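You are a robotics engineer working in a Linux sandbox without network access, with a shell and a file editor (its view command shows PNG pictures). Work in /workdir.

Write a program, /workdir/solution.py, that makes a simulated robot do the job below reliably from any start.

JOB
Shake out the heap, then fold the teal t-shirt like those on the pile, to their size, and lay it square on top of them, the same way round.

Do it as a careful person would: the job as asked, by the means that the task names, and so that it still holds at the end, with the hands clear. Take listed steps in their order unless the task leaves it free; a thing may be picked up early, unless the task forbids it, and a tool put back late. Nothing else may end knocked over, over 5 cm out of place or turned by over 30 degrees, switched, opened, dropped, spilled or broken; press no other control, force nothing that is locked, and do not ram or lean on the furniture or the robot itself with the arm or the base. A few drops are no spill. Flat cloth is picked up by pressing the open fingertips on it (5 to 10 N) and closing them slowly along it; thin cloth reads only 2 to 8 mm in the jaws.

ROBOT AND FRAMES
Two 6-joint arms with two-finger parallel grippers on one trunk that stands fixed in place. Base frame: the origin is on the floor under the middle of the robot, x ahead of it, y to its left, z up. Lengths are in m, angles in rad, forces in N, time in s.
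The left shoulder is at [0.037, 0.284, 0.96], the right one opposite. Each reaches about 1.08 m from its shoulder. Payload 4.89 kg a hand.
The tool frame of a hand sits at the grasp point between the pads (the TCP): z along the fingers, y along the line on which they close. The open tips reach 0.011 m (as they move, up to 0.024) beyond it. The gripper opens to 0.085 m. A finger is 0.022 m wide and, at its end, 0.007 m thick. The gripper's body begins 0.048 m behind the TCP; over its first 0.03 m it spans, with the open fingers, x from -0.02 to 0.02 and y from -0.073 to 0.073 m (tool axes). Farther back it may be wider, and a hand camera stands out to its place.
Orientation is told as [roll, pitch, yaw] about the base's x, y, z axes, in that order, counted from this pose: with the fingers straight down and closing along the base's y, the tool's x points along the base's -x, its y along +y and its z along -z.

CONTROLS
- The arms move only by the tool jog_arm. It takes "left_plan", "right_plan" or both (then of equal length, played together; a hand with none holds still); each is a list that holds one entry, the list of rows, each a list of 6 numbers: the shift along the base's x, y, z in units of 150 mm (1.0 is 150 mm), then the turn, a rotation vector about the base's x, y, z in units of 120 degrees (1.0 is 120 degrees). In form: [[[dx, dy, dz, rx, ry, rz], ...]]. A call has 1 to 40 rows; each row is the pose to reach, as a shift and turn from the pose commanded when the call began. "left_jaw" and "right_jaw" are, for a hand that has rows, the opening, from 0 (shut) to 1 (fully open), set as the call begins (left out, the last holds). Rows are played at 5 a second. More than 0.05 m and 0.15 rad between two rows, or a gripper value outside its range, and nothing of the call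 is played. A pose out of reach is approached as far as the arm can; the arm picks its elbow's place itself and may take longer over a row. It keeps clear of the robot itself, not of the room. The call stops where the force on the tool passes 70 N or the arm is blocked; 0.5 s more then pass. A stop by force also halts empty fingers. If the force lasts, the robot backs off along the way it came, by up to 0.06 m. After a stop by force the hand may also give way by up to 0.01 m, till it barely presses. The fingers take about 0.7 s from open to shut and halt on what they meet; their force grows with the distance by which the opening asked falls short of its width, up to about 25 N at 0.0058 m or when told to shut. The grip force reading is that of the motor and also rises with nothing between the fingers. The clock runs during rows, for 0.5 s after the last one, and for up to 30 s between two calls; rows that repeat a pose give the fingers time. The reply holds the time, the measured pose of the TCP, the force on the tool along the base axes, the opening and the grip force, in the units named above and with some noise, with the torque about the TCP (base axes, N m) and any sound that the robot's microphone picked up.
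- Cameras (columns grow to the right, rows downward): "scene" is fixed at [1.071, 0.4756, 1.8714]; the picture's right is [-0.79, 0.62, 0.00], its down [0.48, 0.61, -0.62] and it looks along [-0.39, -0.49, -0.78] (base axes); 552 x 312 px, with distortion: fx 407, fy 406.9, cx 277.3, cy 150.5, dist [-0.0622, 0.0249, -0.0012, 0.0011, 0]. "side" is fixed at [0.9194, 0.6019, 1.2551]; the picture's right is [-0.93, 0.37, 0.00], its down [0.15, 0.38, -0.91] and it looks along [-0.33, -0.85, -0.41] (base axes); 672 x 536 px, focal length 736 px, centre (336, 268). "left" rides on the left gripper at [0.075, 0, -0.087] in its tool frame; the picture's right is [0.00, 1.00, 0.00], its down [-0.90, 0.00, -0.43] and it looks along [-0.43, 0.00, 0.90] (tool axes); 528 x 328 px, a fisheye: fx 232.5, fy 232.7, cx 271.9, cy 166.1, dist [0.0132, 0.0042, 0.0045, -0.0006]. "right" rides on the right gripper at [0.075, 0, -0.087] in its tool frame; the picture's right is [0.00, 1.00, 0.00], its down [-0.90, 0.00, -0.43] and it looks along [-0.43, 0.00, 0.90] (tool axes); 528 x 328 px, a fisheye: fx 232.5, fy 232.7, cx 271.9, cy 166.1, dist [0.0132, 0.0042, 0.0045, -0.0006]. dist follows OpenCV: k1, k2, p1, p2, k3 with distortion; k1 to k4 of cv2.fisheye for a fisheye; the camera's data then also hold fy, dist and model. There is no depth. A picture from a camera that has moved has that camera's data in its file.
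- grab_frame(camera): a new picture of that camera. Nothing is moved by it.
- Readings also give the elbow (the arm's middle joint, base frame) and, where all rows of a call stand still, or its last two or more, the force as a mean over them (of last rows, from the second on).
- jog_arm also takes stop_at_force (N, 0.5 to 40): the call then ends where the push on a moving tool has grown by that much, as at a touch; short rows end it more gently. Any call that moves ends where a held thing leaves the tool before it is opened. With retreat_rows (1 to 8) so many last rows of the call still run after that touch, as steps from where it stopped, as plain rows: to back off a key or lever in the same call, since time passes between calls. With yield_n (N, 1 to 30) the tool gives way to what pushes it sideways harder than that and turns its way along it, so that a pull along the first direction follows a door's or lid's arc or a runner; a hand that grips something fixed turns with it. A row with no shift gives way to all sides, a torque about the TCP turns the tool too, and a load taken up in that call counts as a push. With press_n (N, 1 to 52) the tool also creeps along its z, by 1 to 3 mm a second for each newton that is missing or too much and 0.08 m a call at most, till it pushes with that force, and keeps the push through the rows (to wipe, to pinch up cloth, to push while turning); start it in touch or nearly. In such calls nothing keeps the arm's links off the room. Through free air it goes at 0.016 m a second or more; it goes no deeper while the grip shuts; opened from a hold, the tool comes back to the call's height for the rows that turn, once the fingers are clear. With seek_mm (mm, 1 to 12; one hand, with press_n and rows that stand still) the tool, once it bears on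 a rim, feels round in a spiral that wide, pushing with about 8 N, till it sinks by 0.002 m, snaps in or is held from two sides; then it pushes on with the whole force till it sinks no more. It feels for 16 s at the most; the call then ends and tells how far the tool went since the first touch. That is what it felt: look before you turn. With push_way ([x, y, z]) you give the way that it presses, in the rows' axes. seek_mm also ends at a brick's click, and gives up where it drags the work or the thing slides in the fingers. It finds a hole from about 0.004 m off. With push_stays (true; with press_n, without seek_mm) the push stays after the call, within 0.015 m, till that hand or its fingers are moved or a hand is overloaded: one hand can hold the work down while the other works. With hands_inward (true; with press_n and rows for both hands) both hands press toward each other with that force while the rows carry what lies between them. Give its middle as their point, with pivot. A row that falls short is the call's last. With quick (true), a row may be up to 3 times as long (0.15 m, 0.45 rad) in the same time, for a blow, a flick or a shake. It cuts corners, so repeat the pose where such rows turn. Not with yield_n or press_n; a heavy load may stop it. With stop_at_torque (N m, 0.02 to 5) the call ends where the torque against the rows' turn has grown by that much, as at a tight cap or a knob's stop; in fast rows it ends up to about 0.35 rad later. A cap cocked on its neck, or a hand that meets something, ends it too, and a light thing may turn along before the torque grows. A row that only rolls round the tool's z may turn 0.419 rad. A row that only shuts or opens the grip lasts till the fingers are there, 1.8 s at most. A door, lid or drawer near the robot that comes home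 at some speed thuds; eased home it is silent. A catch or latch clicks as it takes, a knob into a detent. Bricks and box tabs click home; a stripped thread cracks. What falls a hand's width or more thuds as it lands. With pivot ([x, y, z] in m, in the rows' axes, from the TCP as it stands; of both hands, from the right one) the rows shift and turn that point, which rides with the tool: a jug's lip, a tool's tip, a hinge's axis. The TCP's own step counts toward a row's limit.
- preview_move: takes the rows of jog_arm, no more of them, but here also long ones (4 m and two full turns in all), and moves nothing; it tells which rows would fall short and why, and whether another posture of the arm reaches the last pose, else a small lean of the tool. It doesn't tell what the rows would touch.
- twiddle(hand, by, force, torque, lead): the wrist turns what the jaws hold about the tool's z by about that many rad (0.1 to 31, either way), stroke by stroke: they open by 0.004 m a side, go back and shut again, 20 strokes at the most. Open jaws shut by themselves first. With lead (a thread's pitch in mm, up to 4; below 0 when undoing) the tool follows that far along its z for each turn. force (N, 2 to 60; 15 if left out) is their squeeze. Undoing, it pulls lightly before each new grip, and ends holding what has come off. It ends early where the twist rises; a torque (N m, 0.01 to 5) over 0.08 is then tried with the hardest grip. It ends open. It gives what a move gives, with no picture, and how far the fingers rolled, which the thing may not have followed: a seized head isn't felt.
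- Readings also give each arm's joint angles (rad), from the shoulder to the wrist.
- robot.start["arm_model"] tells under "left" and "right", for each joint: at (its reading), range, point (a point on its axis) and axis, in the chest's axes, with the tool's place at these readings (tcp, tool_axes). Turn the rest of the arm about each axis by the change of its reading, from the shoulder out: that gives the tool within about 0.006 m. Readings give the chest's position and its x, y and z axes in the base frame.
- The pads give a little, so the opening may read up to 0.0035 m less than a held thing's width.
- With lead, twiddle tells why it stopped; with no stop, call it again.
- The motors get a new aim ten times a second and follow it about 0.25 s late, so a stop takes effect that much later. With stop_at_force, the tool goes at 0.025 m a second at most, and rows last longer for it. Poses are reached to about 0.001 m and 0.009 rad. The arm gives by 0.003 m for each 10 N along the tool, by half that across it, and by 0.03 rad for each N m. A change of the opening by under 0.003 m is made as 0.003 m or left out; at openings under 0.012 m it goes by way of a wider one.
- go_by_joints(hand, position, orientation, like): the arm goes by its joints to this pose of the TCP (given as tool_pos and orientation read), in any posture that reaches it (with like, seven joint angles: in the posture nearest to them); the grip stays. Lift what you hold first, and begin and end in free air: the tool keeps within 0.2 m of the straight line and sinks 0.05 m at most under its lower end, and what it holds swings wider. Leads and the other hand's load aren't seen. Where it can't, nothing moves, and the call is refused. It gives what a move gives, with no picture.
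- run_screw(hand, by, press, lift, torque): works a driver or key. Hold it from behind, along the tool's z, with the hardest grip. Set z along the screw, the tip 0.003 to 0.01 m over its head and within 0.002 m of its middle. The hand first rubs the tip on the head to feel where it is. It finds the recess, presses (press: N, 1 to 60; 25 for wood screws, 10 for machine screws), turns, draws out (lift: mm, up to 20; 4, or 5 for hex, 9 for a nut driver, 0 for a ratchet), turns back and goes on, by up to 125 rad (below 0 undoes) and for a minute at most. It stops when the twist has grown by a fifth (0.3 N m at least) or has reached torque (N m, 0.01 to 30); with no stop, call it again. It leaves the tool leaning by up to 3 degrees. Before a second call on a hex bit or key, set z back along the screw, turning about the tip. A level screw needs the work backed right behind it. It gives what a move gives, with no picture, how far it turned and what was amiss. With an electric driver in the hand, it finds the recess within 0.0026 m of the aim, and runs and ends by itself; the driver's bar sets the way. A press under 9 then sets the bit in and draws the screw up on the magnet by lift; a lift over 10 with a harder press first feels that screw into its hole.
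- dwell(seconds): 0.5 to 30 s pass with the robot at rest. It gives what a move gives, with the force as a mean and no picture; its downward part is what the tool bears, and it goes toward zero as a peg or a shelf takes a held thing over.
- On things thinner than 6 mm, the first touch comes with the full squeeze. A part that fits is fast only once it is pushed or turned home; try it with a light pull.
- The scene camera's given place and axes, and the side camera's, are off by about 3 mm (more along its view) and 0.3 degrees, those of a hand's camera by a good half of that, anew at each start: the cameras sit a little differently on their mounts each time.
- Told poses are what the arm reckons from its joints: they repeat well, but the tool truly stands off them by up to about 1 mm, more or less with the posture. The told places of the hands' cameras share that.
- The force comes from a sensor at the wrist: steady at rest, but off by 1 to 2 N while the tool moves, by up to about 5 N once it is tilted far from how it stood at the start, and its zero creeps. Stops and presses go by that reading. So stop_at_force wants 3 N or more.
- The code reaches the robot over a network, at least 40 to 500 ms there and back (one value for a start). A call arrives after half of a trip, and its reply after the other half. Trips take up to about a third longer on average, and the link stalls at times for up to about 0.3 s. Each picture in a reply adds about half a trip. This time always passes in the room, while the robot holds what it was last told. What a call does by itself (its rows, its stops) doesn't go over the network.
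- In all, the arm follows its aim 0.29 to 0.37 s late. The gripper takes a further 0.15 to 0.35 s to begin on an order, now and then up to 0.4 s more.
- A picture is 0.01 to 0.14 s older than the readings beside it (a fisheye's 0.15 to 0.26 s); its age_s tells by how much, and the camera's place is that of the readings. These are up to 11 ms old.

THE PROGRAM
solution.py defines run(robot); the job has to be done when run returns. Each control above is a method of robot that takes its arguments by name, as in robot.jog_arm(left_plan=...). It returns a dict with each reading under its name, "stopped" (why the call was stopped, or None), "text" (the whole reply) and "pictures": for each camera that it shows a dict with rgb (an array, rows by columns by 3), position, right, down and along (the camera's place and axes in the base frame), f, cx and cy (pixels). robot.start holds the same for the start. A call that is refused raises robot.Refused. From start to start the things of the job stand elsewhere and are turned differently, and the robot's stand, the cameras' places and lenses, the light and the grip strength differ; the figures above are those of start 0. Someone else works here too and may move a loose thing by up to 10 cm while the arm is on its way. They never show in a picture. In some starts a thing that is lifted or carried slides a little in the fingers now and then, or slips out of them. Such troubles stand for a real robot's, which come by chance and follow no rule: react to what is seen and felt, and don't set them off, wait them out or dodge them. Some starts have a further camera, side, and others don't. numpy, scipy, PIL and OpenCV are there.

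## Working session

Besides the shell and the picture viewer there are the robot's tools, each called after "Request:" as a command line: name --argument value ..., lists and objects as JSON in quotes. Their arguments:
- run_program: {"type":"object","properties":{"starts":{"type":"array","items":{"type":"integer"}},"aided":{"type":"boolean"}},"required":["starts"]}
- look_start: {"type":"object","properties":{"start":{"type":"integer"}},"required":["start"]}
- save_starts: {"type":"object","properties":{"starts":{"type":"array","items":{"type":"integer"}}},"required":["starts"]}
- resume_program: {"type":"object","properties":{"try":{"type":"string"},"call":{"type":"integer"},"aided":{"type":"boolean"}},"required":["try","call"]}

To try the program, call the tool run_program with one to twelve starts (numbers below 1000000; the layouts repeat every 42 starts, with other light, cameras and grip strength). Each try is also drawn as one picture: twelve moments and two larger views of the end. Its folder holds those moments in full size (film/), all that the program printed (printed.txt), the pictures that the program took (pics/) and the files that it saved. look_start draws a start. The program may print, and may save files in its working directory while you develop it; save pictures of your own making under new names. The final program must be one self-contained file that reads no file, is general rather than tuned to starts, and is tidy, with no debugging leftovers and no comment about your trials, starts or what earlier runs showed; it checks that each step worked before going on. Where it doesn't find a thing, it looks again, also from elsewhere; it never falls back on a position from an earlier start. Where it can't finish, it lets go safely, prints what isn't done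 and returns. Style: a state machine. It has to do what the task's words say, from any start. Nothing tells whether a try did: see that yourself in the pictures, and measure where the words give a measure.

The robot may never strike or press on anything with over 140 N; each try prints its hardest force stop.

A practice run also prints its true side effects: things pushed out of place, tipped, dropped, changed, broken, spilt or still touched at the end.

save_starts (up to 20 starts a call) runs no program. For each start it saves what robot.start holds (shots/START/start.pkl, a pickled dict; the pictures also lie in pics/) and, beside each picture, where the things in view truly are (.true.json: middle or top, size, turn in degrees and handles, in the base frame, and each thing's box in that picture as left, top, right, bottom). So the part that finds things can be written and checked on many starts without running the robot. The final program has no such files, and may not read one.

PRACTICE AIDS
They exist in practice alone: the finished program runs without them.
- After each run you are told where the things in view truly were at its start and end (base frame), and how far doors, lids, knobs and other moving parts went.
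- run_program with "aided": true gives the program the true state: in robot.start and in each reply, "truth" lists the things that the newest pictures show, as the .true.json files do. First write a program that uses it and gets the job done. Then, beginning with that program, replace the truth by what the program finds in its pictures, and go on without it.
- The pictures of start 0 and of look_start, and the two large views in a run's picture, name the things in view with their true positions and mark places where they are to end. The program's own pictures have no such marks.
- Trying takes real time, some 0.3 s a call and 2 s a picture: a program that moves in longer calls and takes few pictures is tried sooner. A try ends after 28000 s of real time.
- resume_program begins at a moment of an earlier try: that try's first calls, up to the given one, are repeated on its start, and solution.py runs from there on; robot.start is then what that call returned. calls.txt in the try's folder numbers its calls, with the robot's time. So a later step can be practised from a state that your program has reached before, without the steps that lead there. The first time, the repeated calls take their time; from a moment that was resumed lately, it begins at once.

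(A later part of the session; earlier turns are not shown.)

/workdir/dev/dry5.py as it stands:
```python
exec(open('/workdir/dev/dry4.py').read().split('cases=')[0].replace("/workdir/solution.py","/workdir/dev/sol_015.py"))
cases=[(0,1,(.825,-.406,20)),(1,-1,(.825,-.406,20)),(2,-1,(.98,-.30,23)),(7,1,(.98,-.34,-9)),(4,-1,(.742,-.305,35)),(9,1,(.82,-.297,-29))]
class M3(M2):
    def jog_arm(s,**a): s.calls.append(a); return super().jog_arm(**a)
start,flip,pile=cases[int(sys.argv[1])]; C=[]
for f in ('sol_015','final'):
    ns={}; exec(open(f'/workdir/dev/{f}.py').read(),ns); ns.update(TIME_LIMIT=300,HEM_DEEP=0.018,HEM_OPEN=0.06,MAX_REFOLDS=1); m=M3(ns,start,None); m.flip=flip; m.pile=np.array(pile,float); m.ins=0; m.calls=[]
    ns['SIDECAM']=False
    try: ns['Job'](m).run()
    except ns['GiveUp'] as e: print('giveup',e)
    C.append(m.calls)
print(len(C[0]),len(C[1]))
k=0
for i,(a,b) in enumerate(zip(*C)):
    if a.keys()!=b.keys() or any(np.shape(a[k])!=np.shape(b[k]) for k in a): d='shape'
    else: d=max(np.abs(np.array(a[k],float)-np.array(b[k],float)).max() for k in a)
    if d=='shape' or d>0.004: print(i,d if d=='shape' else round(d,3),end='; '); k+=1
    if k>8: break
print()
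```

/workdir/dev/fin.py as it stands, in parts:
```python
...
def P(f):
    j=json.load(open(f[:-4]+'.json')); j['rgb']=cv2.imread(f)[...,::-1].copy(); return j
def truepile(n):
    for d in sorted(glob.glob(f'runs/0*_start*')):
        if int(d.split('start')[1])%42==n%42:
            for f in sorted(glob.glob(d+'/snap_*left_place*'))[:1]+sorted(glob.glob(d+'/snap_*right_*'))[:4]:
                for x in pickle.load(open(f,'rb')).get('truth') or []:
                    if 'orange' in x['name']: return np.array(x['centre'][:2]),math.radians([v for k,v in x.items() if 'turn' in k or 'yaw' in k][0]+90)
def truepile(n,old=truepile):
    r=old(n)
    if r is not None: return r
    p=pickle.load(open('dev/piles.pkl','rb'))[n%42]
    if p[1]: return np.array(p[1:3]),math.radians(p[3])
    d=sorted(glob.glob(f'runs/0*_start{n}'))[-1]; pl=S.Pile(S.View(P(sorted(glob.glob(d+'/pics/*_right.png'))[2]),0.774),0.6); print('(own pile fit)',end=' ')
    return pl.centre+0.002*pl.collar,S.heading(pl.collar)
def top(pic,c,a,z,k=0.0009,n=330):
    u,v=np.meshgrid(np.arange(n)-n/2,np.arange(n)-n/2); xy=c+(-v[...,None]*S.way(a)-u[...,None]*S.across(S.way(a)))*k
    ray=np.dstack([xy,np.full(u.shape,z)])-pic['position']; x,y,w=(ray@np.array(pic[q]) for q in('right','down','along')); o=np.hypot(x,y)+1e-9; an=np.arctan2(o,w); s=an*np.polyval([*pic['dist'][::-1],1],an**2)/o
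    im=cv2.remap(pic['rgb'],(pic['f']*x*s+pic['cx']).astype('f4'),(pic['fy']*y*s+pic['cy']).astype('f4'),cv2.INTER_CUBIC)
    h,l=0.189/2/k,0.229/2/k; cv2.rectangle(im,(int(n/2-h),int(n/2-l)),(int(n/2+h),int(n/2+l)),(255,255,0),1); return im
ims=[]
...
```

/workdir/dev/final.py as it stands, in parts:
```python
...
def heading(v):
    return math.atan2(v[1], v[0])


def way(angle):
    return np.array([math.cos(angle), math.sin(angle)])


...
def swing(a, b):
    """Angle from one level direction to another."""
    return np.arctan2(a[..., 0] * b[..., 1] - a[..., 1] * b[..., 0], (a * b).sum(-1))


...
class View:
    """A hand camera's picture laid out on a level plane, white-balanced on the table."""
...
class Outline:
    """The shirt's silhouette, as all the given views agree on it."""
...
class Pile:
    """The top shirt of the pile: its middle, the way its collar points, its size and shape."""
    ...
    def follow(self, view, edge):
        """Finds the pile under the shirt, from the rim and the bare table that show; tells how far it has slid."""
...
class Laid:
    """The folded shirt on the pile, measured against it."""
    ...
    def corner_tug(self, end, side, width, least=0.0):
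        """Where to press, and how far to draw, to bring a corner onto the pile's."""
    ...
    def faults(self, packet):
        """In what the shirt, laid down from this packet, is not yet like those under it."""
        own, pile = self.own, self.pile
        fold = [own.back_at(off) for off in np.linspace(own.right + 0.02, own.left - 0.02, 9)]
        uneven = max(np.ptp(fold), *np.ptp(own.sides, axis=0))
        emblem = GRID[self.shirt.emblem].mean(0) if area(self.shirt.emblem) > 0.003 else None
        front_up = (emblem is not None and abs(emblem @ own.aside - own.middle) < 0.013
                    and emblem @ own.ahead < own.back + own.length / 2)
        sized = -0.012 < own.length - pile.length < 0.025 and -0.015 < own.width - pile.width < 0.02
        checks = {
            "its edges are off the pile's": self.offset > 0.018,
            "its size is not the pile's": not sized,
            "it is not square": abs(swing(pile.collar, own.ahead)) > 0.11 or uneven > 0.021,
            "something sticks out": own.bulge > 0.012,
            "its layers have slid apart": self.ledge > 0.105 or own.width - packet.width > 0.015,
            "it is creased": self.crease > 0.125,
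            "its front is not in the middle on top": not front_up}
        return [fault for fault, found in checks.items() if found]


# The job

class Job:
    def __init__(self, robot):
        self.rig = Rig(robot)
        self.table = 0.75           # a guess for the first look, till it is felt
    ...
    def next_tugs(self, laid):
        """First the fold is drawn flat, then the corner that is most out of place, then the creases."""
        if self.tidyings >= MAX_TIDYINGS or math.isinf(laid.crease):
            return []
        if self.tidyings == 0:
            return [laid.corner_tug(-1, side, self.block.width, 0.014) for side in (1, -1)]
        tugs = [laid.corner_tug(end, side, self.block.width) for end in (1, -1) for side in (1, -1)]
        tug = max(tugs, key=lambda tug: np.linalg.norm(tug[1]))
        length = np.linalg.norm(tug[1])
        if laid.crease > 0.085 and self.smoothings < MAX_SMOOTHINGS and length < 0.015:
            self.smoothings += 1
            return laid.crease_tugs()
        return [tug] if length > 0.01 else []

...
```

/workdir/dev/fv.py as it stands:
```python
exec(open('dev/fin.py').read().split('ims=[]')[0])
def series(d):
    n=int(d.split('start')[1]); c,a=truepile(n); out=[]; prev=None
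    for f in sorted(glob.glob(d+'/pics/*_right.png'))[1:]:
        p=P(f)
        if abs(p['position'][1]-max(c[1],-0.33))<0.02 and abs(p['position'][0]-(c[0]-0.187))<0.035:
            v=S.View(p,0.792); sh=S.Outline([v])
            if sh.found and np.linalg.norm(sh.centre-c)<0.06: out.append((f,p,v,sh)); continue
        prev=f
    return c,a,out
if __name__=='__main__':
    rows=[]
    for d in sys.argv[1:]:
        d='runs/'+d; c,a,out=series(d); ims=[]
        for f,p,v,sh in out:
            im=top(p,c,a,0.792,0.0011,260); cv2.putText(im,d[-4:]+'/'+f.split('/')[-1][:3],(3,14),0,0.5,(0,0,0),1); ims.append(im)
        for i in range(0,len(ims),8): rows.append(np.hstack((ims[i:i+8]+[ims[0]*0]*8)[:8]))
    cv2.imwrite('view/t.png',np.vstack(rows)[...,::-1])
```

View /workdir/view/t.png

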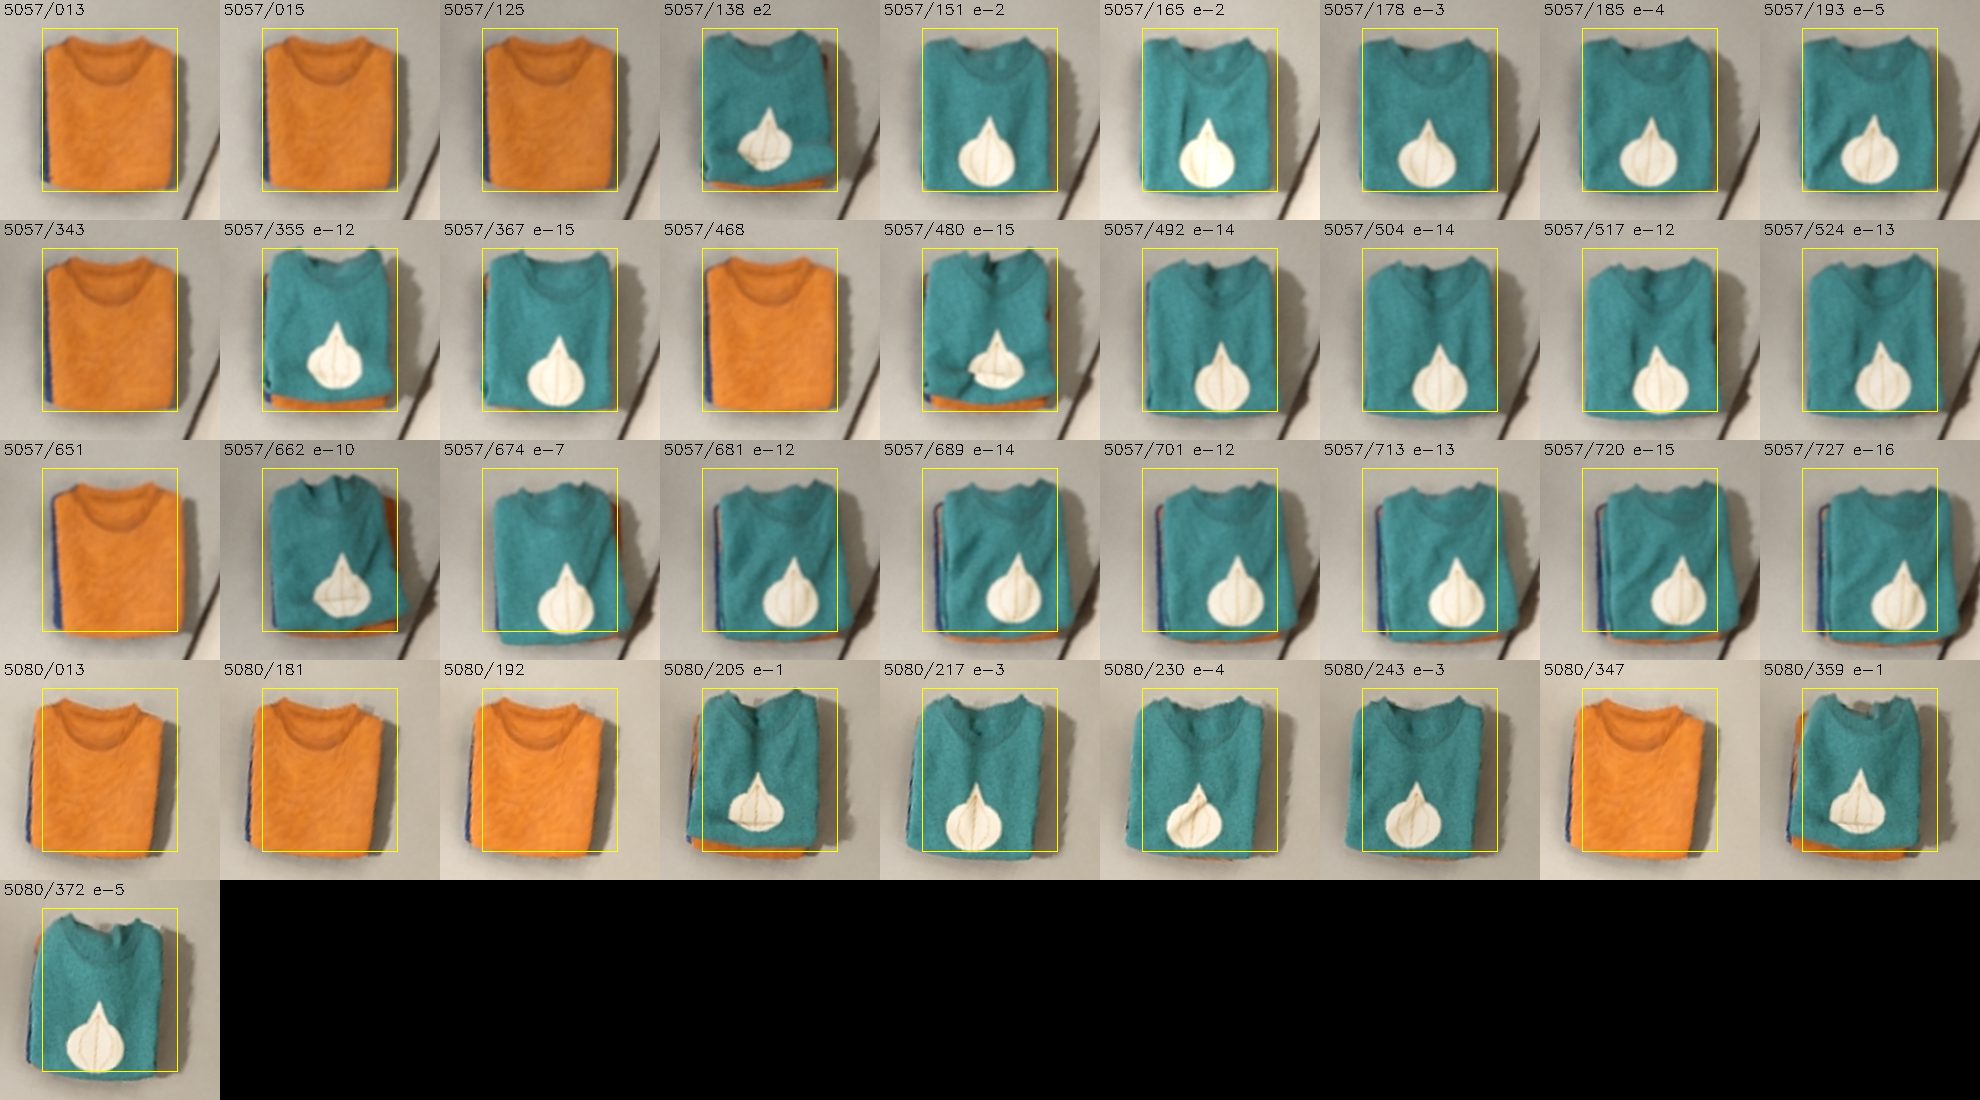

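```bash
cd /workdir && cat > dev/early.py <<'EOF'
exec(open('dev/fin.py').read().split('ims=[]')[0])
from types import SimpleNamespace as N
from multiprocessing import Pool
def one(d):
    n=int(d.split('start')[1]); c,a=truepile(n); series=[]; pile=None; cur=None
    for f in sorted(glob.glob(d+'/pics/*_right.png'))[1:]:
        p=P(f)
        if not(abs(p['position'][1]-max(c[1],-0.33))<0.05 and abs(p['position'][0]-(c[0]-0.187))<0.06): continue
        v=S.View(p,0.792); sh=S.Outline([v])
        if sh.found and np.linalg.norm(sh.centre-c)<0.07 and pile:
            pile.follow(S.View(p,0.775),0.6); l=S.Laid(v,sh,pile)
            if cur is None: cur=[]; series.append(cur)
            fl=l.faults(N(width=0.3))
            cur.append(dict(n=n,f=f,faults=fl,off=l.offset,crease=l.crease,ledge=l.ledge,dw=l.own.width-pile.width,dl=l.own.length-pile.length,
                yaw=float(S.swing(pile.collar,l.own.ahead)),c=pile.centre+0.002*pile.collar,a=S.heading(pile.collar)))
        else:
            pl=S.Pile(S.View(p,0.775),0.6)
            if pl.found and pl.whole: pile=pl; cur=None
    return series
if __name__=='__main__':
    ds=[d for r in('017','018','019','020') for d in sorted(glob.glob(f'runs/{r}_start*'))]
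    with Pool(4) as P_: out=[s for x in P_.map(one,ds) for s in x]
    pickle.dump(out,open('dev/early.pkl','wb'))
    for s in out: print(s[0]['n'],' | '.join('%s o%d c%d w%d l%d'%('X' if e['faults'] else '.',e['off']*1e3,e['crease']*100,e['dw']*1e3,e['dl']*1e3) for e in s[1:]))
EOF
timeout 560 python3 dev/early.py 2>&1 | sed 's/(own pile fit) //g' | cut -c1-200
```

```text
2016 X o7 c6 w-16 l-2
2019 . o5 c9 w-6 l-1 | . o6 c11 w-1 l-3 | . o4 c8 w-1 l-4
2021 . o7 c3 w-7 l1 | . o5 c6 w-4 l0 | . o5 c4 w-4 l0
2022 . o5 c10 w-3 l0 | . o9 c8 w1 l0
2025 X o6 c9 w-15 l1 | X o4 c7 w-16 l2 | . o5 c8 w-14 l0 | . o5 c8 w-12 l0
2026 X o6 c10 w-17 l1 | . o5 c11 w-14 l0 | . o5 c4 w-12 l-1
2031 . o3 c6 w-10 l1
2035 . o7 c7 w-14 l-3
2038 X o8 c6 w-9 l0 | X o7 c8 w-4 l0 | X o7 c7 w-2 l0 | X o5 c6 w-1 l0 | X o7 c22 w0 l2 | X o9 c33 w5 l2 | X o10 c30 w4 l3
2038 . o9 c6 w-9 l1 | . o7 c6 w-8 l1
2039 X o8 c22 w-25 l4 | X o7 c7 w-18 l3 | X o8 c13 w-20 l4 | X o6 c7 w-17 l4 | X o8 c8 w-18 l3
2045 . o14 c5 w-1 l6 | . o12 c7 w-2 l5
2048 . o8 c6 w-14 l1 | X o7 c5 w-16 l4
3026 X o3 c16 w-5 l0 | X o3 c7 w-2 l0
3031 . o3 c8 w-9 l2 | . o1 c8 w-5 l0 | . o1 c5 w-5 l-1 | . o1 c8 w-3 l0
3036 . o13 c9 w-12 l0 | . o4 c11 w-13 l0 | X o8 c14 w-10 l1 | X o7 c7 w-7 l0
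3037 X o12 c10 w11 l-9 | X o14 c7 w16 l-9 | X o14 c7 w16 l-7 | X o14 c12 w16 l-2 | X o14 c8 w16 l-5
3040 X o17 c15 w0 l5 | X o10 c16 w1 l3 | . o12 c11 w0 l6 | X o6 c12 w0 l5 | . o10 c8 w7 l3 | X o7 c9 w5 l1
3040 . o2 c10 w-7 l-3 | . o2 c9 w-8 l0 | . o8 c6 w-6 l-1
3041 . o11 c9 w7 l-2 | . o13 c6 w9 l-3 | . o11 c7 w8 l0
3044 . o5 c10 w-10 l0 | . o3 c10 w-4 l-1 | . o4 c6 w-1 l-3 | . o2 c8 w-2 l0
3049 X o9 c35 w0 l9 | . o8 c10 w1 l6 | . o11 c7 w3 l6 | . o16 c9 w7 l11 | . o13 c6 w7 l13 | . o8 c7 w6 l9
3050 . o11 c6 w1 l3 | . o8 c7 w2 l0
3051 . o7 c6 w-9 l2 | . o6 c8 w-7 l2 | . o4 c5 w-4 l2 | . o5 c6 w-2 l3
3055 . o6 c6 w-3 l1
3057 . o4 c11 w-10 l0 | . o5 c7 w-6 l-2
4033 . o5 c4 w-7 l2 | . o5 c5 w-8 l3
4036 . o9 c8 w-6 l-3 | . o10 c7 w-4 l-5 | X o6 c15 w-4 l-4 | . o7 c9 w-5 l-3 | X o6 c12 w-4 l-4
4036 X o21 c15 w9 l-1 | X o22 c13 w14 l-6 | X o21 c12 w16 l-7 | X o21 c12 w20 l-4 | X o22 c9 w24 l-4 | X o22 c9 w27 l-3 | X o22 c9 w29 l-3
4036 . o7 c10 w-8 l-3 | . o4 c10 w-3 l-1 | . o7 c9 w-3 l-3 | . o7 c9 w-1 l-1
4045 X o7 c15 w-7 l0 | . o7 c11 w-6 l0 | . o7 c8 w-4 l0 | . o5 c12 w-2 l-2
4046 . o7 c5 w-4 l5
4062 . o8 c8 w-9 l0 | . o9 c9 w-8 l3 | . o7 c5 w-4 l0 | . o5 c6 w-5 l2
4066 . o7 c4 w-13 l3 | . o6 c6 w-9 l1 | . o6 c6 w-13 l5 | . o6 c6 w-11 l2 | . o6 c6 w-13 l4 | . o5 c6 w-7 l2
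4067 X o9 c21 w-3 l-3 | X o8 c13 w-2 l-2 | X o7 c22 w-2 l-4 | . o5 c11 w0 l-4 | . o14 c6 w5 l-5
4068 X o12 c4 w-5 l-2 | . o7 c5 w-3 l-1 | . o4 c5 w-5 l2
4069 . o4 c6 w-5 l6 | . o4 c6 w-2 l4
4071 . o14 c5 w-4 l0 | . o14 c6 w-4 l-2 | . o12 c6 w-1 l-1
4072 . o10 c7 w-9 l0 | X o5 c8 w-5 l0
4073 . o9 c7 w0 l2
5040 . o6 c8 w-10 l-1
5043 X o2 c19 w-4 l1 | X o5 c10 w2 l-3 | X o8 c5 w6 l-7
5043 X o8 c10 w-17 l4 | X o5 c12 w-8 l3 | . o8 c7 w-7 l1 | . o6 c7 w-6 l1
5048 . o14 c11 w-4 l6 | . o12 c9 w-4 l8 | . o13 c12 w-3 l5 | X o12 c9 w-2 l7 | X o12 c12 w1 l6 | X o10 c10 w1 l9 | X o10 c10 w1 l11
5048 X o8 c24 w-1 l-2 | . o8 c10 w2 l-3 | . o7 c10 w3 l-1 | . o8 c5 w8 l-3 | . o7 c5 w7 l0
5051 X o14 c9 w-16 l1 | . o12 c8 w-13 l3 | . o14 c6 w-14 l4 | . o12 c7 w-13 l3
5053 . o7 c5 w-14 l-1 | X o9 c5 w-16 l4 | . o10 c6 w-9 l1 | . o5 c6 w-9 l3
5057 . o9 c9 w-6 l-3 | X o8 c20 w-6 l-2 | . o9 c6 w-1 l-3 | . o9 c10 w0 l-3 | X o8 c16 w0 l-5
5057 X o9 c6 w-7 l0
5057 X o11 c9 w-5 l-2 | X o11 c12 w-4 l-1 | X o13 c16 w-3 l-1 | X o10 c13 w-3 l1
5057 X o11 c15 w-8 l0 | X o7 c13 w-4 l-4 | X o6 c17 w-2 l-8 | . o8 c10 w-3 l-8 | X o11 c9 w-5 l-8 | X o11 c12 w-1 l-7 | X o10 c9 w-1 l-6
5058 . o5 c5 w-8 l-1
5061 . o5 c5 w-7 l7 | . o6 c7 w-8 l7 | . o7 c8 w-6 l7 | . o5 c8 w-6 l8
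5064 . o7 c4 w-6 l0 | . o5 c4 w-5 l-5
5068 . o7 c5 w-11 l3
5078 X o16 c5 w-15 l2 | . o8 c11 w-14 l4 | . o5 c10 w-13 l-1 | X o7 c14 w-12 l-1 | . o6 c6 w-14 l1
5080 . o4 c11 w-7 l7 | . o2 c9 w-5 l2 | X o3 c9 w-5 l2
5080 . o3 c6 w-6 l3
```

```bash
cd /workdir && cat > dev/early2.py <<'EOF'
exec(open('dev/fin.py').read().split('ims=[]')[0])
out=pickle.load(open('dev/early.pkl','rb')); ims=[]; saved=0; spoiled=[]
for s in out:
    for i,e in enumerate(s):
        if i and not e['faults'] and e['crease']<0.085 and e['off']<0.012 and e['dw']>-0.01 and e['ledge']<0.08:
            if i<len(s)-1:
                saved+=len(s)-1-i
                if s[-1]['faults']: spoiled.append(e['n'])
                im=top(P(e['f']),e['c'],e['a'],0.792,0.001,280); cv2.putText(im,'%d -%d ledge %.2f'%(e['n'],len(s)-1-i,e['ledge']),(3,14),0,0.5,(0,0,0),1); ims.append(im)
            break
print(len(out),'series;',len(ims),'stop earlier; tugs saved',saved,'; later spoiled',spoiled, '; 4072 ledges',[round(float(e['ledge']),3) for s in out for e in s if e['n']==4072])
ims+=[ims[0]*0]*(-len(ims)%7)
cv2.imwrite('view/t.png',np.vstack([np.hstack(ims[i:i+7]) for i in range(0,len(ims),7)])[...,::-1])
EOF
python3 dev/early2.py
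```

```text
58 series; 20 stop earlier; tugs saved 35 ; later spoiled [4036, 5057] ; 4072 ledges [0.12, 0.092, 0.121]
```

View /workdir/view/t.png

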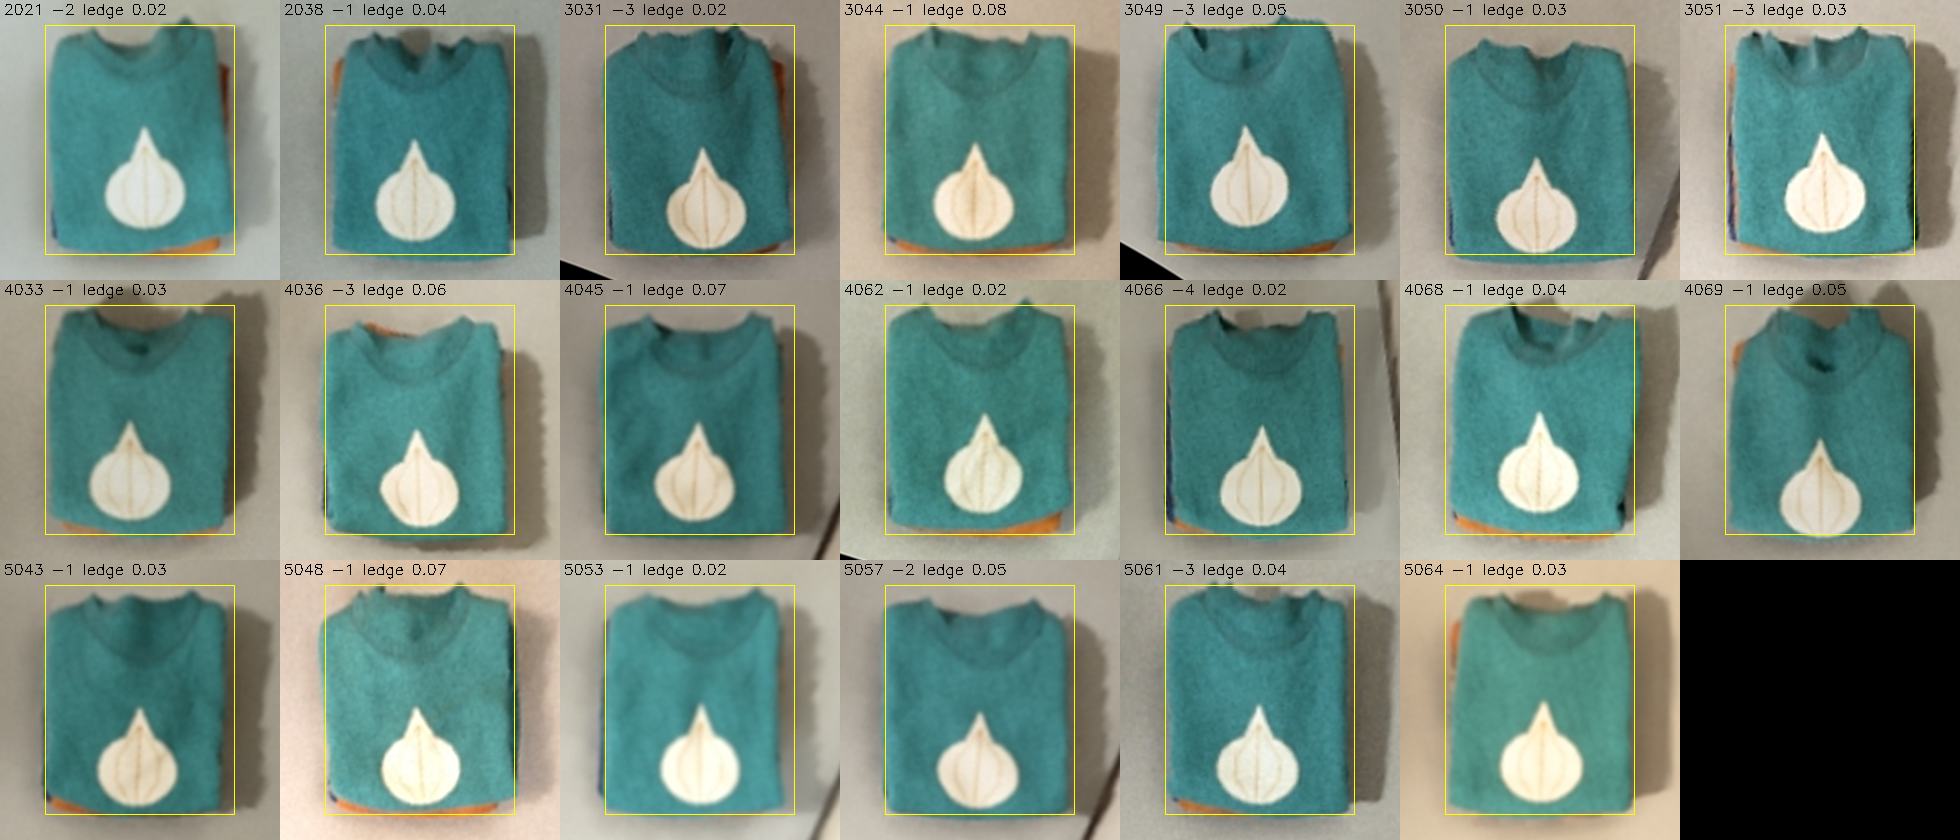

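```bash
cd /workdir && cat > dev/early3.py <<'EOF'
exec(open('dev/fin.py').read().split('ims=[]')[0])
from types import SimpleNamespace as N
out=pickle.load(open('dev/early.pkl','rb'))
for s in out:
    r=[]
    for i,e in enumerate(s[:-1]):
        if i and not e['faults'] and e['crease']<0.085 and e['off']<0.012 and e['dw']>-0.01 and e['ledge']<0.08:
            v=S.View(P(e['f']),0.792); sh=S.Outline([v]); col=S.way(e['a'])
            l=S.Laid(v,sh,N(centre=e['c']-0.002*col,collar=col,length=0.221,width=0.186))
            t=max(np.linalg.norm(l.corner_tug(a,b,0.183)[1]) for a in(1,-1) for b in(1,-1))
            r.append('%d:t%.0f u%.0f'%(i,t*1e3,np.ptp(l.own.sides[:,1]-l.own.sides[:,0])*1e3))
    if r: print(s[0]['n'],*r,end=' || ')
EOF
python3 dev/early3.py
```

```text
2021 1:t16 u16 2:t14 u9 || 2038 1:t14 u12 || 3031 1:t19 u11 3:t8 u9 || 3044 3:t11 u4 || 3049 3:t14 u18 || 3050 1:t13 u8 || 3051 1:t13 u4 3:t11 u7 || 4033 1:t9 u8 || 4036 2:t17 u5 || 4045 3:t12 u4 || 4062 3:t15 u6 || 4066 2:t12 u11 || 4068 2:t11 u11 || 4069 1:t11 u19 || 5043 3:t12 u4 || 5048 4:t10 u8 || 5053 3:t15 u10 || 5057 3:t12 u3 || 5061 1:t12 u6 2:t9 u6 3:t12 u6 || 5064 1:t13 u15 || 
```

```bash
cd /workdir && python3 - <<'EOF'
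p='dev/final.py'
s=open(p).read()
def rep(a,b):
    global s
    assert s.count(a)==1,(a,s.count(a))
    s=s.replace(a,b)
rep('''        return [fault for fault, found in checks.items() if found]
''','''        return [fault for fault, found in checks.items() if found]

    def neat(self, packet):
        """Whether it lies so well that a further tug could only spoil it."""
        taper = np.ptp(np.diff(self.own.sides))
        return (not self.faults(packet) and self.offset < 0.012 and self.own.width > self.pile.width - 0.01
                and taper < 0.008 and self.crease < 0.085 and self.ledge < 0.08)
''')
rep('''            return [laid.corner_tug(-1, side, self.block.width, 0.014) for side in (1, -1)]
''','''            return [laid.corner_tug(-1, side, self.block.width, 0.014) for side in (1, -1)]
        if laid.neat(self.block):
            return []
''')
open(p,'w').write(s)
EOF
diff dev/final.py dev/final_020.py; cp dev/final.py solution.py; cp dev/final.py dev/final_021.py
cat > dev/early4.py <<'EOF'
exec(open('dev/fin.py').read().split('ims=[]')[0])
from types import SimpleNamespace as N
for s in pickle.load(open('dev/early.pkl','rb')):
    if s[0]['n'] in (4036,5057,4072,3037,2021):
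        r=[]
        for e in s[1:]:
            v=S.View(P(e['f']),0.792); col=S.way(e['a'])
            r.append(int(S.Laid(v,S.Outline([v]),N(centre=e['c']-0.002*col,collar=col,length=0.221,width=0.186)).neat(N(width=0.183))))
        print(s[0]['n'],r,end='; ')
EOF
python3 dev/early4.py; echo; python3 dev/dry5.py 0 2>&1 | grep -ci "traceback"; awk 'length>120' solution.py | wc -l
```

```text
594,599d593
<     def neat(self, packet):
<         """Whether it lies so well that a further tug could only spoil it."""
<         taper = np.ptp(np.diff(self.own.sides))
<         return (not self.faults(packet) and self.offset < 0.012 and self.own.width > self.pile.width - 0.01
<                 and taper < 0.008 and self.crease < 0.085 and self.ledge < 0.08)
< 
884,885d877
<         if laid.neat(self.block):
<             return []
2021 [0, 0, 1]; 3037 [0, 0, 0, 0, 0]; 4036 [0, 1, 0, 0, 0]; 4036 [0, 0, 0, 0, 0, 0, 0]; 4036 [0, 0, 0, 0]; 4072 [0, 0]; 5057 [0, 0, 1, 0, 0]; 5057 [0]; 5057 [0, 0, 0, 0]; 5057 [0, 0, 0, 0, 0, 0, 0]; 
0
0
```

Request:
run_program --starts '[6053,6054,6057,6058,6063,6065,6067,6070,6071,6077,6080,6081]'

```text
start 6053: the program ran to its end; ended at 323 s after 156 calls; force stops 0; side effects: none; picture: runs/021_start6053/film.png
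truly, at the start (base frame, m): teal t-shirt middle [0.796, -0.017, 0.77], its own corners (two of the hem, then the upper outer ends) [[0.725, -0.025, 0.742], [0.78, -0.018, 0.741], [0.832, -0.119, 0.741], [0.736, 0.058, 0.741]], the middle of its top edge [0.883, -0.044, 0.744], 20% lying open; folded orange t-shirt middle [0.946, -0.296, 0.771], turned -80.0 degrees; folded blue t-shirt middle [0.957, -0.284, 0.75], turned -83.0 degrees
truly, at the end (base frame, m): teal t-shirt middle [0.931, -0.302, 0.795], its own corners (two of the hem, then the upper outer ends) [[1.026, -0.243, 0.788], [1.023, -0.305, 0.786], [0.937, -0.269, 0.791], [0.967, -0.336, 0.796]], the middle of its top edge [1.045, -0.291, 0.783], 27% lying open
Done: the shirt is folded to 0.222 x 0.184 m on a pile of 0.222 x 0.187 m, within 0.007 m of its edges.

start 6054: the program ran to its end; ended at 338 s after 132 calls; force stops 0; side effects: none; picture: runs/021_start6054/film.png
truly, at the start (base frame, m): teal t-shirt middle [0.796, -0.017, 0.77], its own corners (two of the hem, then the upper outer ends) [[0.725, -0.025, 0.742], [0.78, -0.018, 0.741], [0.832, -0.119, 0.741], [0.736, 0.058, 0.741]], the middle of its top edge [0.883, -0.044, 0.744], 20% lying open; folded orange t-shirt middle [0.742, -0.305, 0.771], turned -89.0 degrees; folded blue t-shirt middle [0.752, -0.301, 0.75], turned -92.0 degrees
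truly, at the end (base frame, m): teal t-shirt middle [0.726, -0.313, 0.798], its own corners (two of the hem, then the upper outer ends) [[0.841, -0.242, 0.79], [0.817, -0.337, 0.795], [0.763, -0.267, 0.797], [0.753, -0.36, 0.801]], the middle of its top edge [0.819, -0.324, 0.783], 26% lying open
Done: the shirt is folded to 0.219 x 0.179 m on a pile of 0.221 x 0.188 m, within 0.004 m of its edges.

start 6057: the program ran to its end; ended at 744 s after 331 calls; force stops 0; side effects: none; picture: runs/021_start6057/film.png
truly, at the start (base frame, m): teal t-shirt middle [0.796, -0.017, 0.77], its own corners (two of the hem, then the upper outer ends) [[0.725, -0.025, 0.742], [0.78, -0.019, 0.741], [0.832, -0.119, 0.741], [0.736, 0.058, 0.741]], the middle of its top edge [0.883, -0.044, 0.744], 20% lying open
truly, at the end (base frame, m): teal t-shirt middle [0.968, -0.346, 0.796], its own corners (two of the hem, then the upper outer ends) [[1.072, -0.332, 0.797], [1.075, -0.409, 0.79], [0.999, -0.303, 0.804], [0.982, -0.399, 0.794]], the middle of its top edge [1.075, -0.355, 0.787], 25% lying open
Folding the shirt anew, as its front is not in the middle on top.
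Done: the shirt is folded to 0.229 x 0.171 m on a pile of 0.220 x 0.186 m, within 0.005 m of its edges.

start 6058: the program ran to its end; ended at 259 s after 117 calls; force stops 0; side effects: none; picture: runs/021_start6058/film.png
truly, at the start (base frame, m): teal t-shirt middle [0.796, -0.017, 0.77], its own corners (two of the hem, then the upper outer ends) [[0.725, -0.025, 0.742], [0.78, -0.019, 0.741], [0.832, -0.119, 0.741], [0.736, 0.058, 0.741]], the middle of its top edge [0.883, -0.044, 0.744], 20% lying open
truly, at the end (base frame, m): teal t-shirt middle [0.861, -0.295, 0.797], its own corners (two of the hem, then the upper outer ends) [[0.965, -0.289, 0.793], [0.965, -0.374, 0.793], [0.895, -0.266, 0.793], [0.88, -0.349, 0.803]], the middle of its top edge [0.965, -0.312, 0.787], 26% lying open
Done: the shirt is folded to 0.219 x 0.176 m on a pile of 0.219 x 0.187 m, within 0.005 m of its edges.

start 6063: the program ran to its end; ended at 539 s after 219 calls; force stops 0; side effects: none; picture: runs/021_start6063/film.png
truly, at the start (base frame, m): teal t-shirt middle [0.796, -0.017, 0.77], its own corners (two of the hem, then the upper outer ends) [[0.725, -0.025, 0.742], [0.78, -0.019, 0.741], [0.832, -0.119, 0.741], [0.736, 0.058, 0.741]], the middle of its top edge [0.883, -0.044, 0.744], 20% lying open
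truly, at the end (base frame, m): teal t-shirt middle [0.958, -0.321, 0.796], its own corners (two of the hem, then the upper outer ends) [[1.071, -0.329, 0.79], [1.044, -0.425, 0.791], [1.001, -0.284, 0.796], [0.959, -0.372, 0.789]], the middle of its top edge [1.06, -0.339, 0.796], 27% lying open
Done: the shirt is folded to 0.216 x 0.184 m on a pile of 0.220 x 0.185 m, within 0.006 m of its edges.

start 6065: the program ran to its end; ended at 418 s after 194 calls; force stops 0; side effects: none; picture: runs/021_start6065/film.png
truly, at the start (base frame, m): teal t-shirt middle [0.796, -0.017, 0.77], its own corners (two of the hem, then the upper outer ends) [[0.725, -0.025, 0.742], [0.78, -0.019, 0.741], [0.832, -0.119, 0.741], [0.736, 0.058, 0.741]], the middle of its top edge [0.883, -0.044, 0.744], 20% lying open
truly, at the end (base frame, m): teal t-shirt middle [0.879, -0.399, 0.795], its own corners (two of the hem, then the upper outer ends) [[0.963, -0.307, 0.783], [0.997, -0.406, 0.788], [0.88, -0.336, 0.804], [0.917, -0.415, 0.787]], the middle of its top edge [0.974, -0.358, 0.784], 26% lying open
Done: the shirt is folded to 0.222 x 0.185 m on a pile of 0.221 x 0.185 m, within 0.007 m of its edges.

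start 6067: the program ran to its end; ended at 344 s after 135 calls; force stops 0; side effects: none; picture: runs/021_start6067/film.png
truly, at the start (base frame, m): teal t-shirt middle [0.796, -0.017, 0.77], its own corners (two of the hem, then the upper outer ends) [[0.725, -0.025, 0.742], [0.78, -0.018, 0.741], [0.832, -0.119, 0.741], [0.736, 0.058, 0.741]], the middle of its top edge [0.883, -0.044, 0.744], 20% lying open; folded orange t-shirt middle [0.902, -0.367, 0.771], turned -108.0 degrees; folded blue t-shirt middle [0.912, -0.366, 0.75], turned -110.0 degrees
truly, at the end (base frame, m): teal t-shirt middle [0.885, -0.369, 0.796], its own corners (two of the hem, then the upper outer ends) [[0.996, -0.354, 0.793], [0.952, -0.444, 0.79], [0.889, -0.399, 0.786], [0.909, -0.407, 0.796]], the middle of its top edge [0.995, -0.396, 0.785], 26% lying open
Done: the shirt is folded to 0.218 x 0.173 m on a pile of 0.222 x 0.187 m, within 0.006 m of its edges.

start 6070: the program ran to its end; ended at 296 s after 144 calls; force stops 0; side effects: none; picture: runs/021_start6070/film.png
truly, at the start (base frame, m): teal t-shirt middle [0.796, -0.017, 0.77], its own corners (two of the hem, then the upper outer ends) [[0.725, -0.025, 0.742], [0.78, -0.018, 0.741], [0.832, -0.119, 0.741], [0.736, 0.058, 0.741]], the middle of its top edge [0.883, -0.044, 0.744], 20% lying open; folded orange t-shirt middle [0.847, -0.28, 0.771], turned -101.0 degrees
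truly, at the end (base frame, m): teal t-shirt middle [0.841, -0.284, 0.795], its own corners (two of the hem, then the upper outer ends) [[0.958, -0.279, 0.791], [0.931, -0.359, 0.785], [0.881, -0.242, 0.796], [0.858, -0.337, 0.793]], the middle of its top edge [0.949, -0.292, 0.788], 26% lying open
Done: the shirt is folded to 0.216 x 0.179 m on a pile of 0.220 x 0.187 m, within 0.004 m of its edges.

start 6071: the program ran to its end; ended at 629 s after 270 calls; force stops 0; side effects: none; picture: runs/021_start6071/film.png
truly, at the start (base frame, m): teal t-shirt middle [0.778, -0.043, 0.77], its own corners (two of the hem, then the upper outer ends) [[0.849, -0.035, 0.742], [0.794, -0.041, 0.741], [0.742, 0.059, 0.741], [0.838, -0.118, 0.741]], the middle of its top edge [0.691, -0.016, 0.744], 20% lying open
truly, at the end (base frame, m): teal t-shirt middle [0.895, -0.307, 0.797], its own corners (two of the hem, then the upper outer ends) [[1.002, -0.243, 0.787], [1.017, -0.367, 0.777], [0.915, -0.261, 0.798], [0.915, -0.346, 0.795]], the middle of its top edge [0.997, -0.305, 0.787], 26% lying open
Folding the shirt anew, as its layers have slid apart.
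Done: the shirt is folded to 0.222 x 0.186 m on a pile of 0.221 x 0.186 m, within 0.006 m of its edges.

start 6077: the program ran to its end; ended at 288 s after 127 calls; force stops 0; side effects: none; picture: runs/021_start6077/film.png
truly, at the start (base frame, m): teal t-shirt middle [0.778, -0.043, 0.77], its own corners (two of the hem, then the upper outer ends) [[0.849, -0.035, 0.742], [0.794, -0.041, 0.741], [0.742, 0.059, 0.741], [0.838, -0.118, 0.741]], the middle of its top edge [0.691, -0.016, 0.744], 20% lying open
truly, at the end (base frame, m): teal t-shirt middle [0.873, -0.366, 0.796], its own corners (two of the hem, then the upper outer ends) [[0.965, -0.319, 0.783], [0.948, -0.429, 0.79], [0.928, -0.316, 0.802], [0.891, -0.414, 0.791]], the middle of its top edge [0.974, -0.367, 0.783], 27% lying open
Done: the shirt is folded to 0.217 x 0.183 m on a pile of 0.222 x 0.187 m, within 0.004 m of its edges.

start 6080: the program ran to its end; ended at 838 s after 365 calls; force stops 0; side effects: none; picture: runs/021_start6080/film.png
truly, at the start (base frame, m): teal t-shirt middle [0.796, -0.017, 0.77], its own corners (two of the hem, then the upper outer ends) [[0.725, -0.025, 0.742], [0.78, -0.018, 0.741], [0.832, -0.119, 0.741], [0.736, 0.058, 0.741]], the middle of its top edge [0.883, -0.044, 0.744], 20% lying open
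truly, at the end (base frame, m): teal t-shirt middle [0.959, -0.316, 0.795], its own corners (two of the hem, then the upper outer ends) [[1.067, -0.345, 0.791], [1.026, -0.401, 0.795], [1.017, -0.282, 0.798], [0.953, -0.368, 0.791]], the middle of its top edge [1.045, -0.374, 0.788], 26% lying open
Folding the shirt anew, as its front is not in the middle on top.
Done: the shirt is folded to 0.222 x 0.181 m on a pile of 0.222 x 0.187 m, within 0.005 m of its edges.

start 6081: the program ran to its end; ended at 275 s after 127 calls; force stops 0; side effects: none; picture: runs/021_start6081/film.png
truly, at the start (base frame, m): teal t-shirt middle [0.778, -0.043, 0.77], its own corners (two of the hem, then the upper outer ends) [[0.849, -0.035, 0.742], [0.794, -0.041, 0.741], [0.742, 0.059, 0.741], [0.838, -0.118, 0.741]], the middle of its top edge [0.691, -0.016, 0.744], 20% lying open; folded orange t-shirt middle [0.773, -0.426, 0.771], turned -90.0 degrees; folded blue t-shirt middle [0.783, -0.423, 0.75], turned -92.0 degrees
truly, at the end (base frame, m): teal t-shirt middle [0.765, -0.424, 0.795], its own corners (two of the hem, then the upper outer ends) [[0.859, -0.343, 0.785], [0.846, -0.471, 0.787], [0.811, -0.375, 0.801], [0.783, -0.482, 0.799]], the middle of its top edge [0.887, -0.415, 0.782], 28% lying open
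Done: the shirt is folded to 0.232 x 0.179 m on a pile of 0.220 x 0.184 m, within 0.010 m of its edges.
```

```bash
cd /workdir && cmp solution.py dev/final_021.py && python3 dev/ws.py 021 2>&1 | tail -12; python3 dev/fin.py 021 2>&1 | tail -16; cp view/t.png view/end021.png; grep -nE "open\(|imwrite|pickle|truth|import (os|sys|json)" solution.py | head
```

```text
6053 ..S199b67 ...S182b6 P185x205 P184x202 174/20 176/15 180/8 181/9 184/8
6054 .......S178b4 P184x201 170/13 179/5
6057 .......S181b10 P190x204 173/35 182/11 187/7 .......S167b5 P173x207 P173x203 164/6 167/7 169/7 170/7 171/6 171/5 171/6
6058 ......S174b7 P183x207 172/17 176/5
6063 ..........S177b1 P178x208 172/23 180/11 177/13 183/6 182/7 182/8 183/6
6065 .......S174b4 P179x211 P178x211 170/10 171/17 175/13 177/7 183/9 180/8 185/7
6067 .S161b82 ...S174b3 P180x198 170/15 174/8 171/8
6070 .......S183b3 P184x206 174/5 177/7 179/5 179/4 179/4
6071 ...S186b4 P190x214 167/40 183/27 187/14 189/8 189/8 192/7 ...S185b4 P191x211 170/27 180/17 178/11 180/12 179/14 186/7
6077 .....S179b14 P185x213 169/14 176/6 179/6 181/8
6080 ......S178b4 P176x213 168/15 176/15 178/6 178/7 182/6 180/8 P159x240 S174b70 ...........S178b3 P186x211 P184x206 171/14 177/9 180/8
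6081 .....S174b4 P176x216 172/11 173/9 176/10 179/8
6053 edges back,right,front,left mm [  6  12 -13  -7] size diff -7 -5 yaw 2.8 bulge 7
6054 edges back,right,front,left mm [  7   7 -12 -10] size diff -10 -10 yaw -3.2 bulge 1
(own pile fit) 6057 edges back,right,front,left mm [  1  -3   0 -10] size diff 0 -18 yaw 0.4 bulge 4
6058 edges back,right,front,left mm [ 2  3 -8 -8] size diff -11 -13 yaw 3.1 bulge 3
6063 edges back,right,front,left mm [ -9   7  -4 -10] size diff -15 -6 yaw 0.6 bulge 2
6065 edges back,right,front,left mm [-1 -2 -4  4] size diff -7 -4 yaw 2.6 bulge 3
6067 edges back,right,front,left mm [ -2   1  -6 -12] size diff -11 -18 yaw 3.2 bulge 4
6070 edges back,right,front,left mm [-7  4 -6 -9] size diff -13 -10 yaw -0.8 bulge 6
6071 edges back,right,front,left mm [  8   7 -16  -5] size diff -7 -3 yaw -2.6 bulge 3
6077 edges back,right,front,left mm [-5  4 -8 -9] size diff -13 -8 yaw -0.5 bulge 2
(own pile fit) 6080 edges back,right,front,left mm [-2 -5 -4 -1] size diff -7 -9 yaw 0.3 bulge 3
6081 edges back,right,front,left mm [-2 -5  5 -2] size diff 3 -10 yaw 0.6 bulge 3
```

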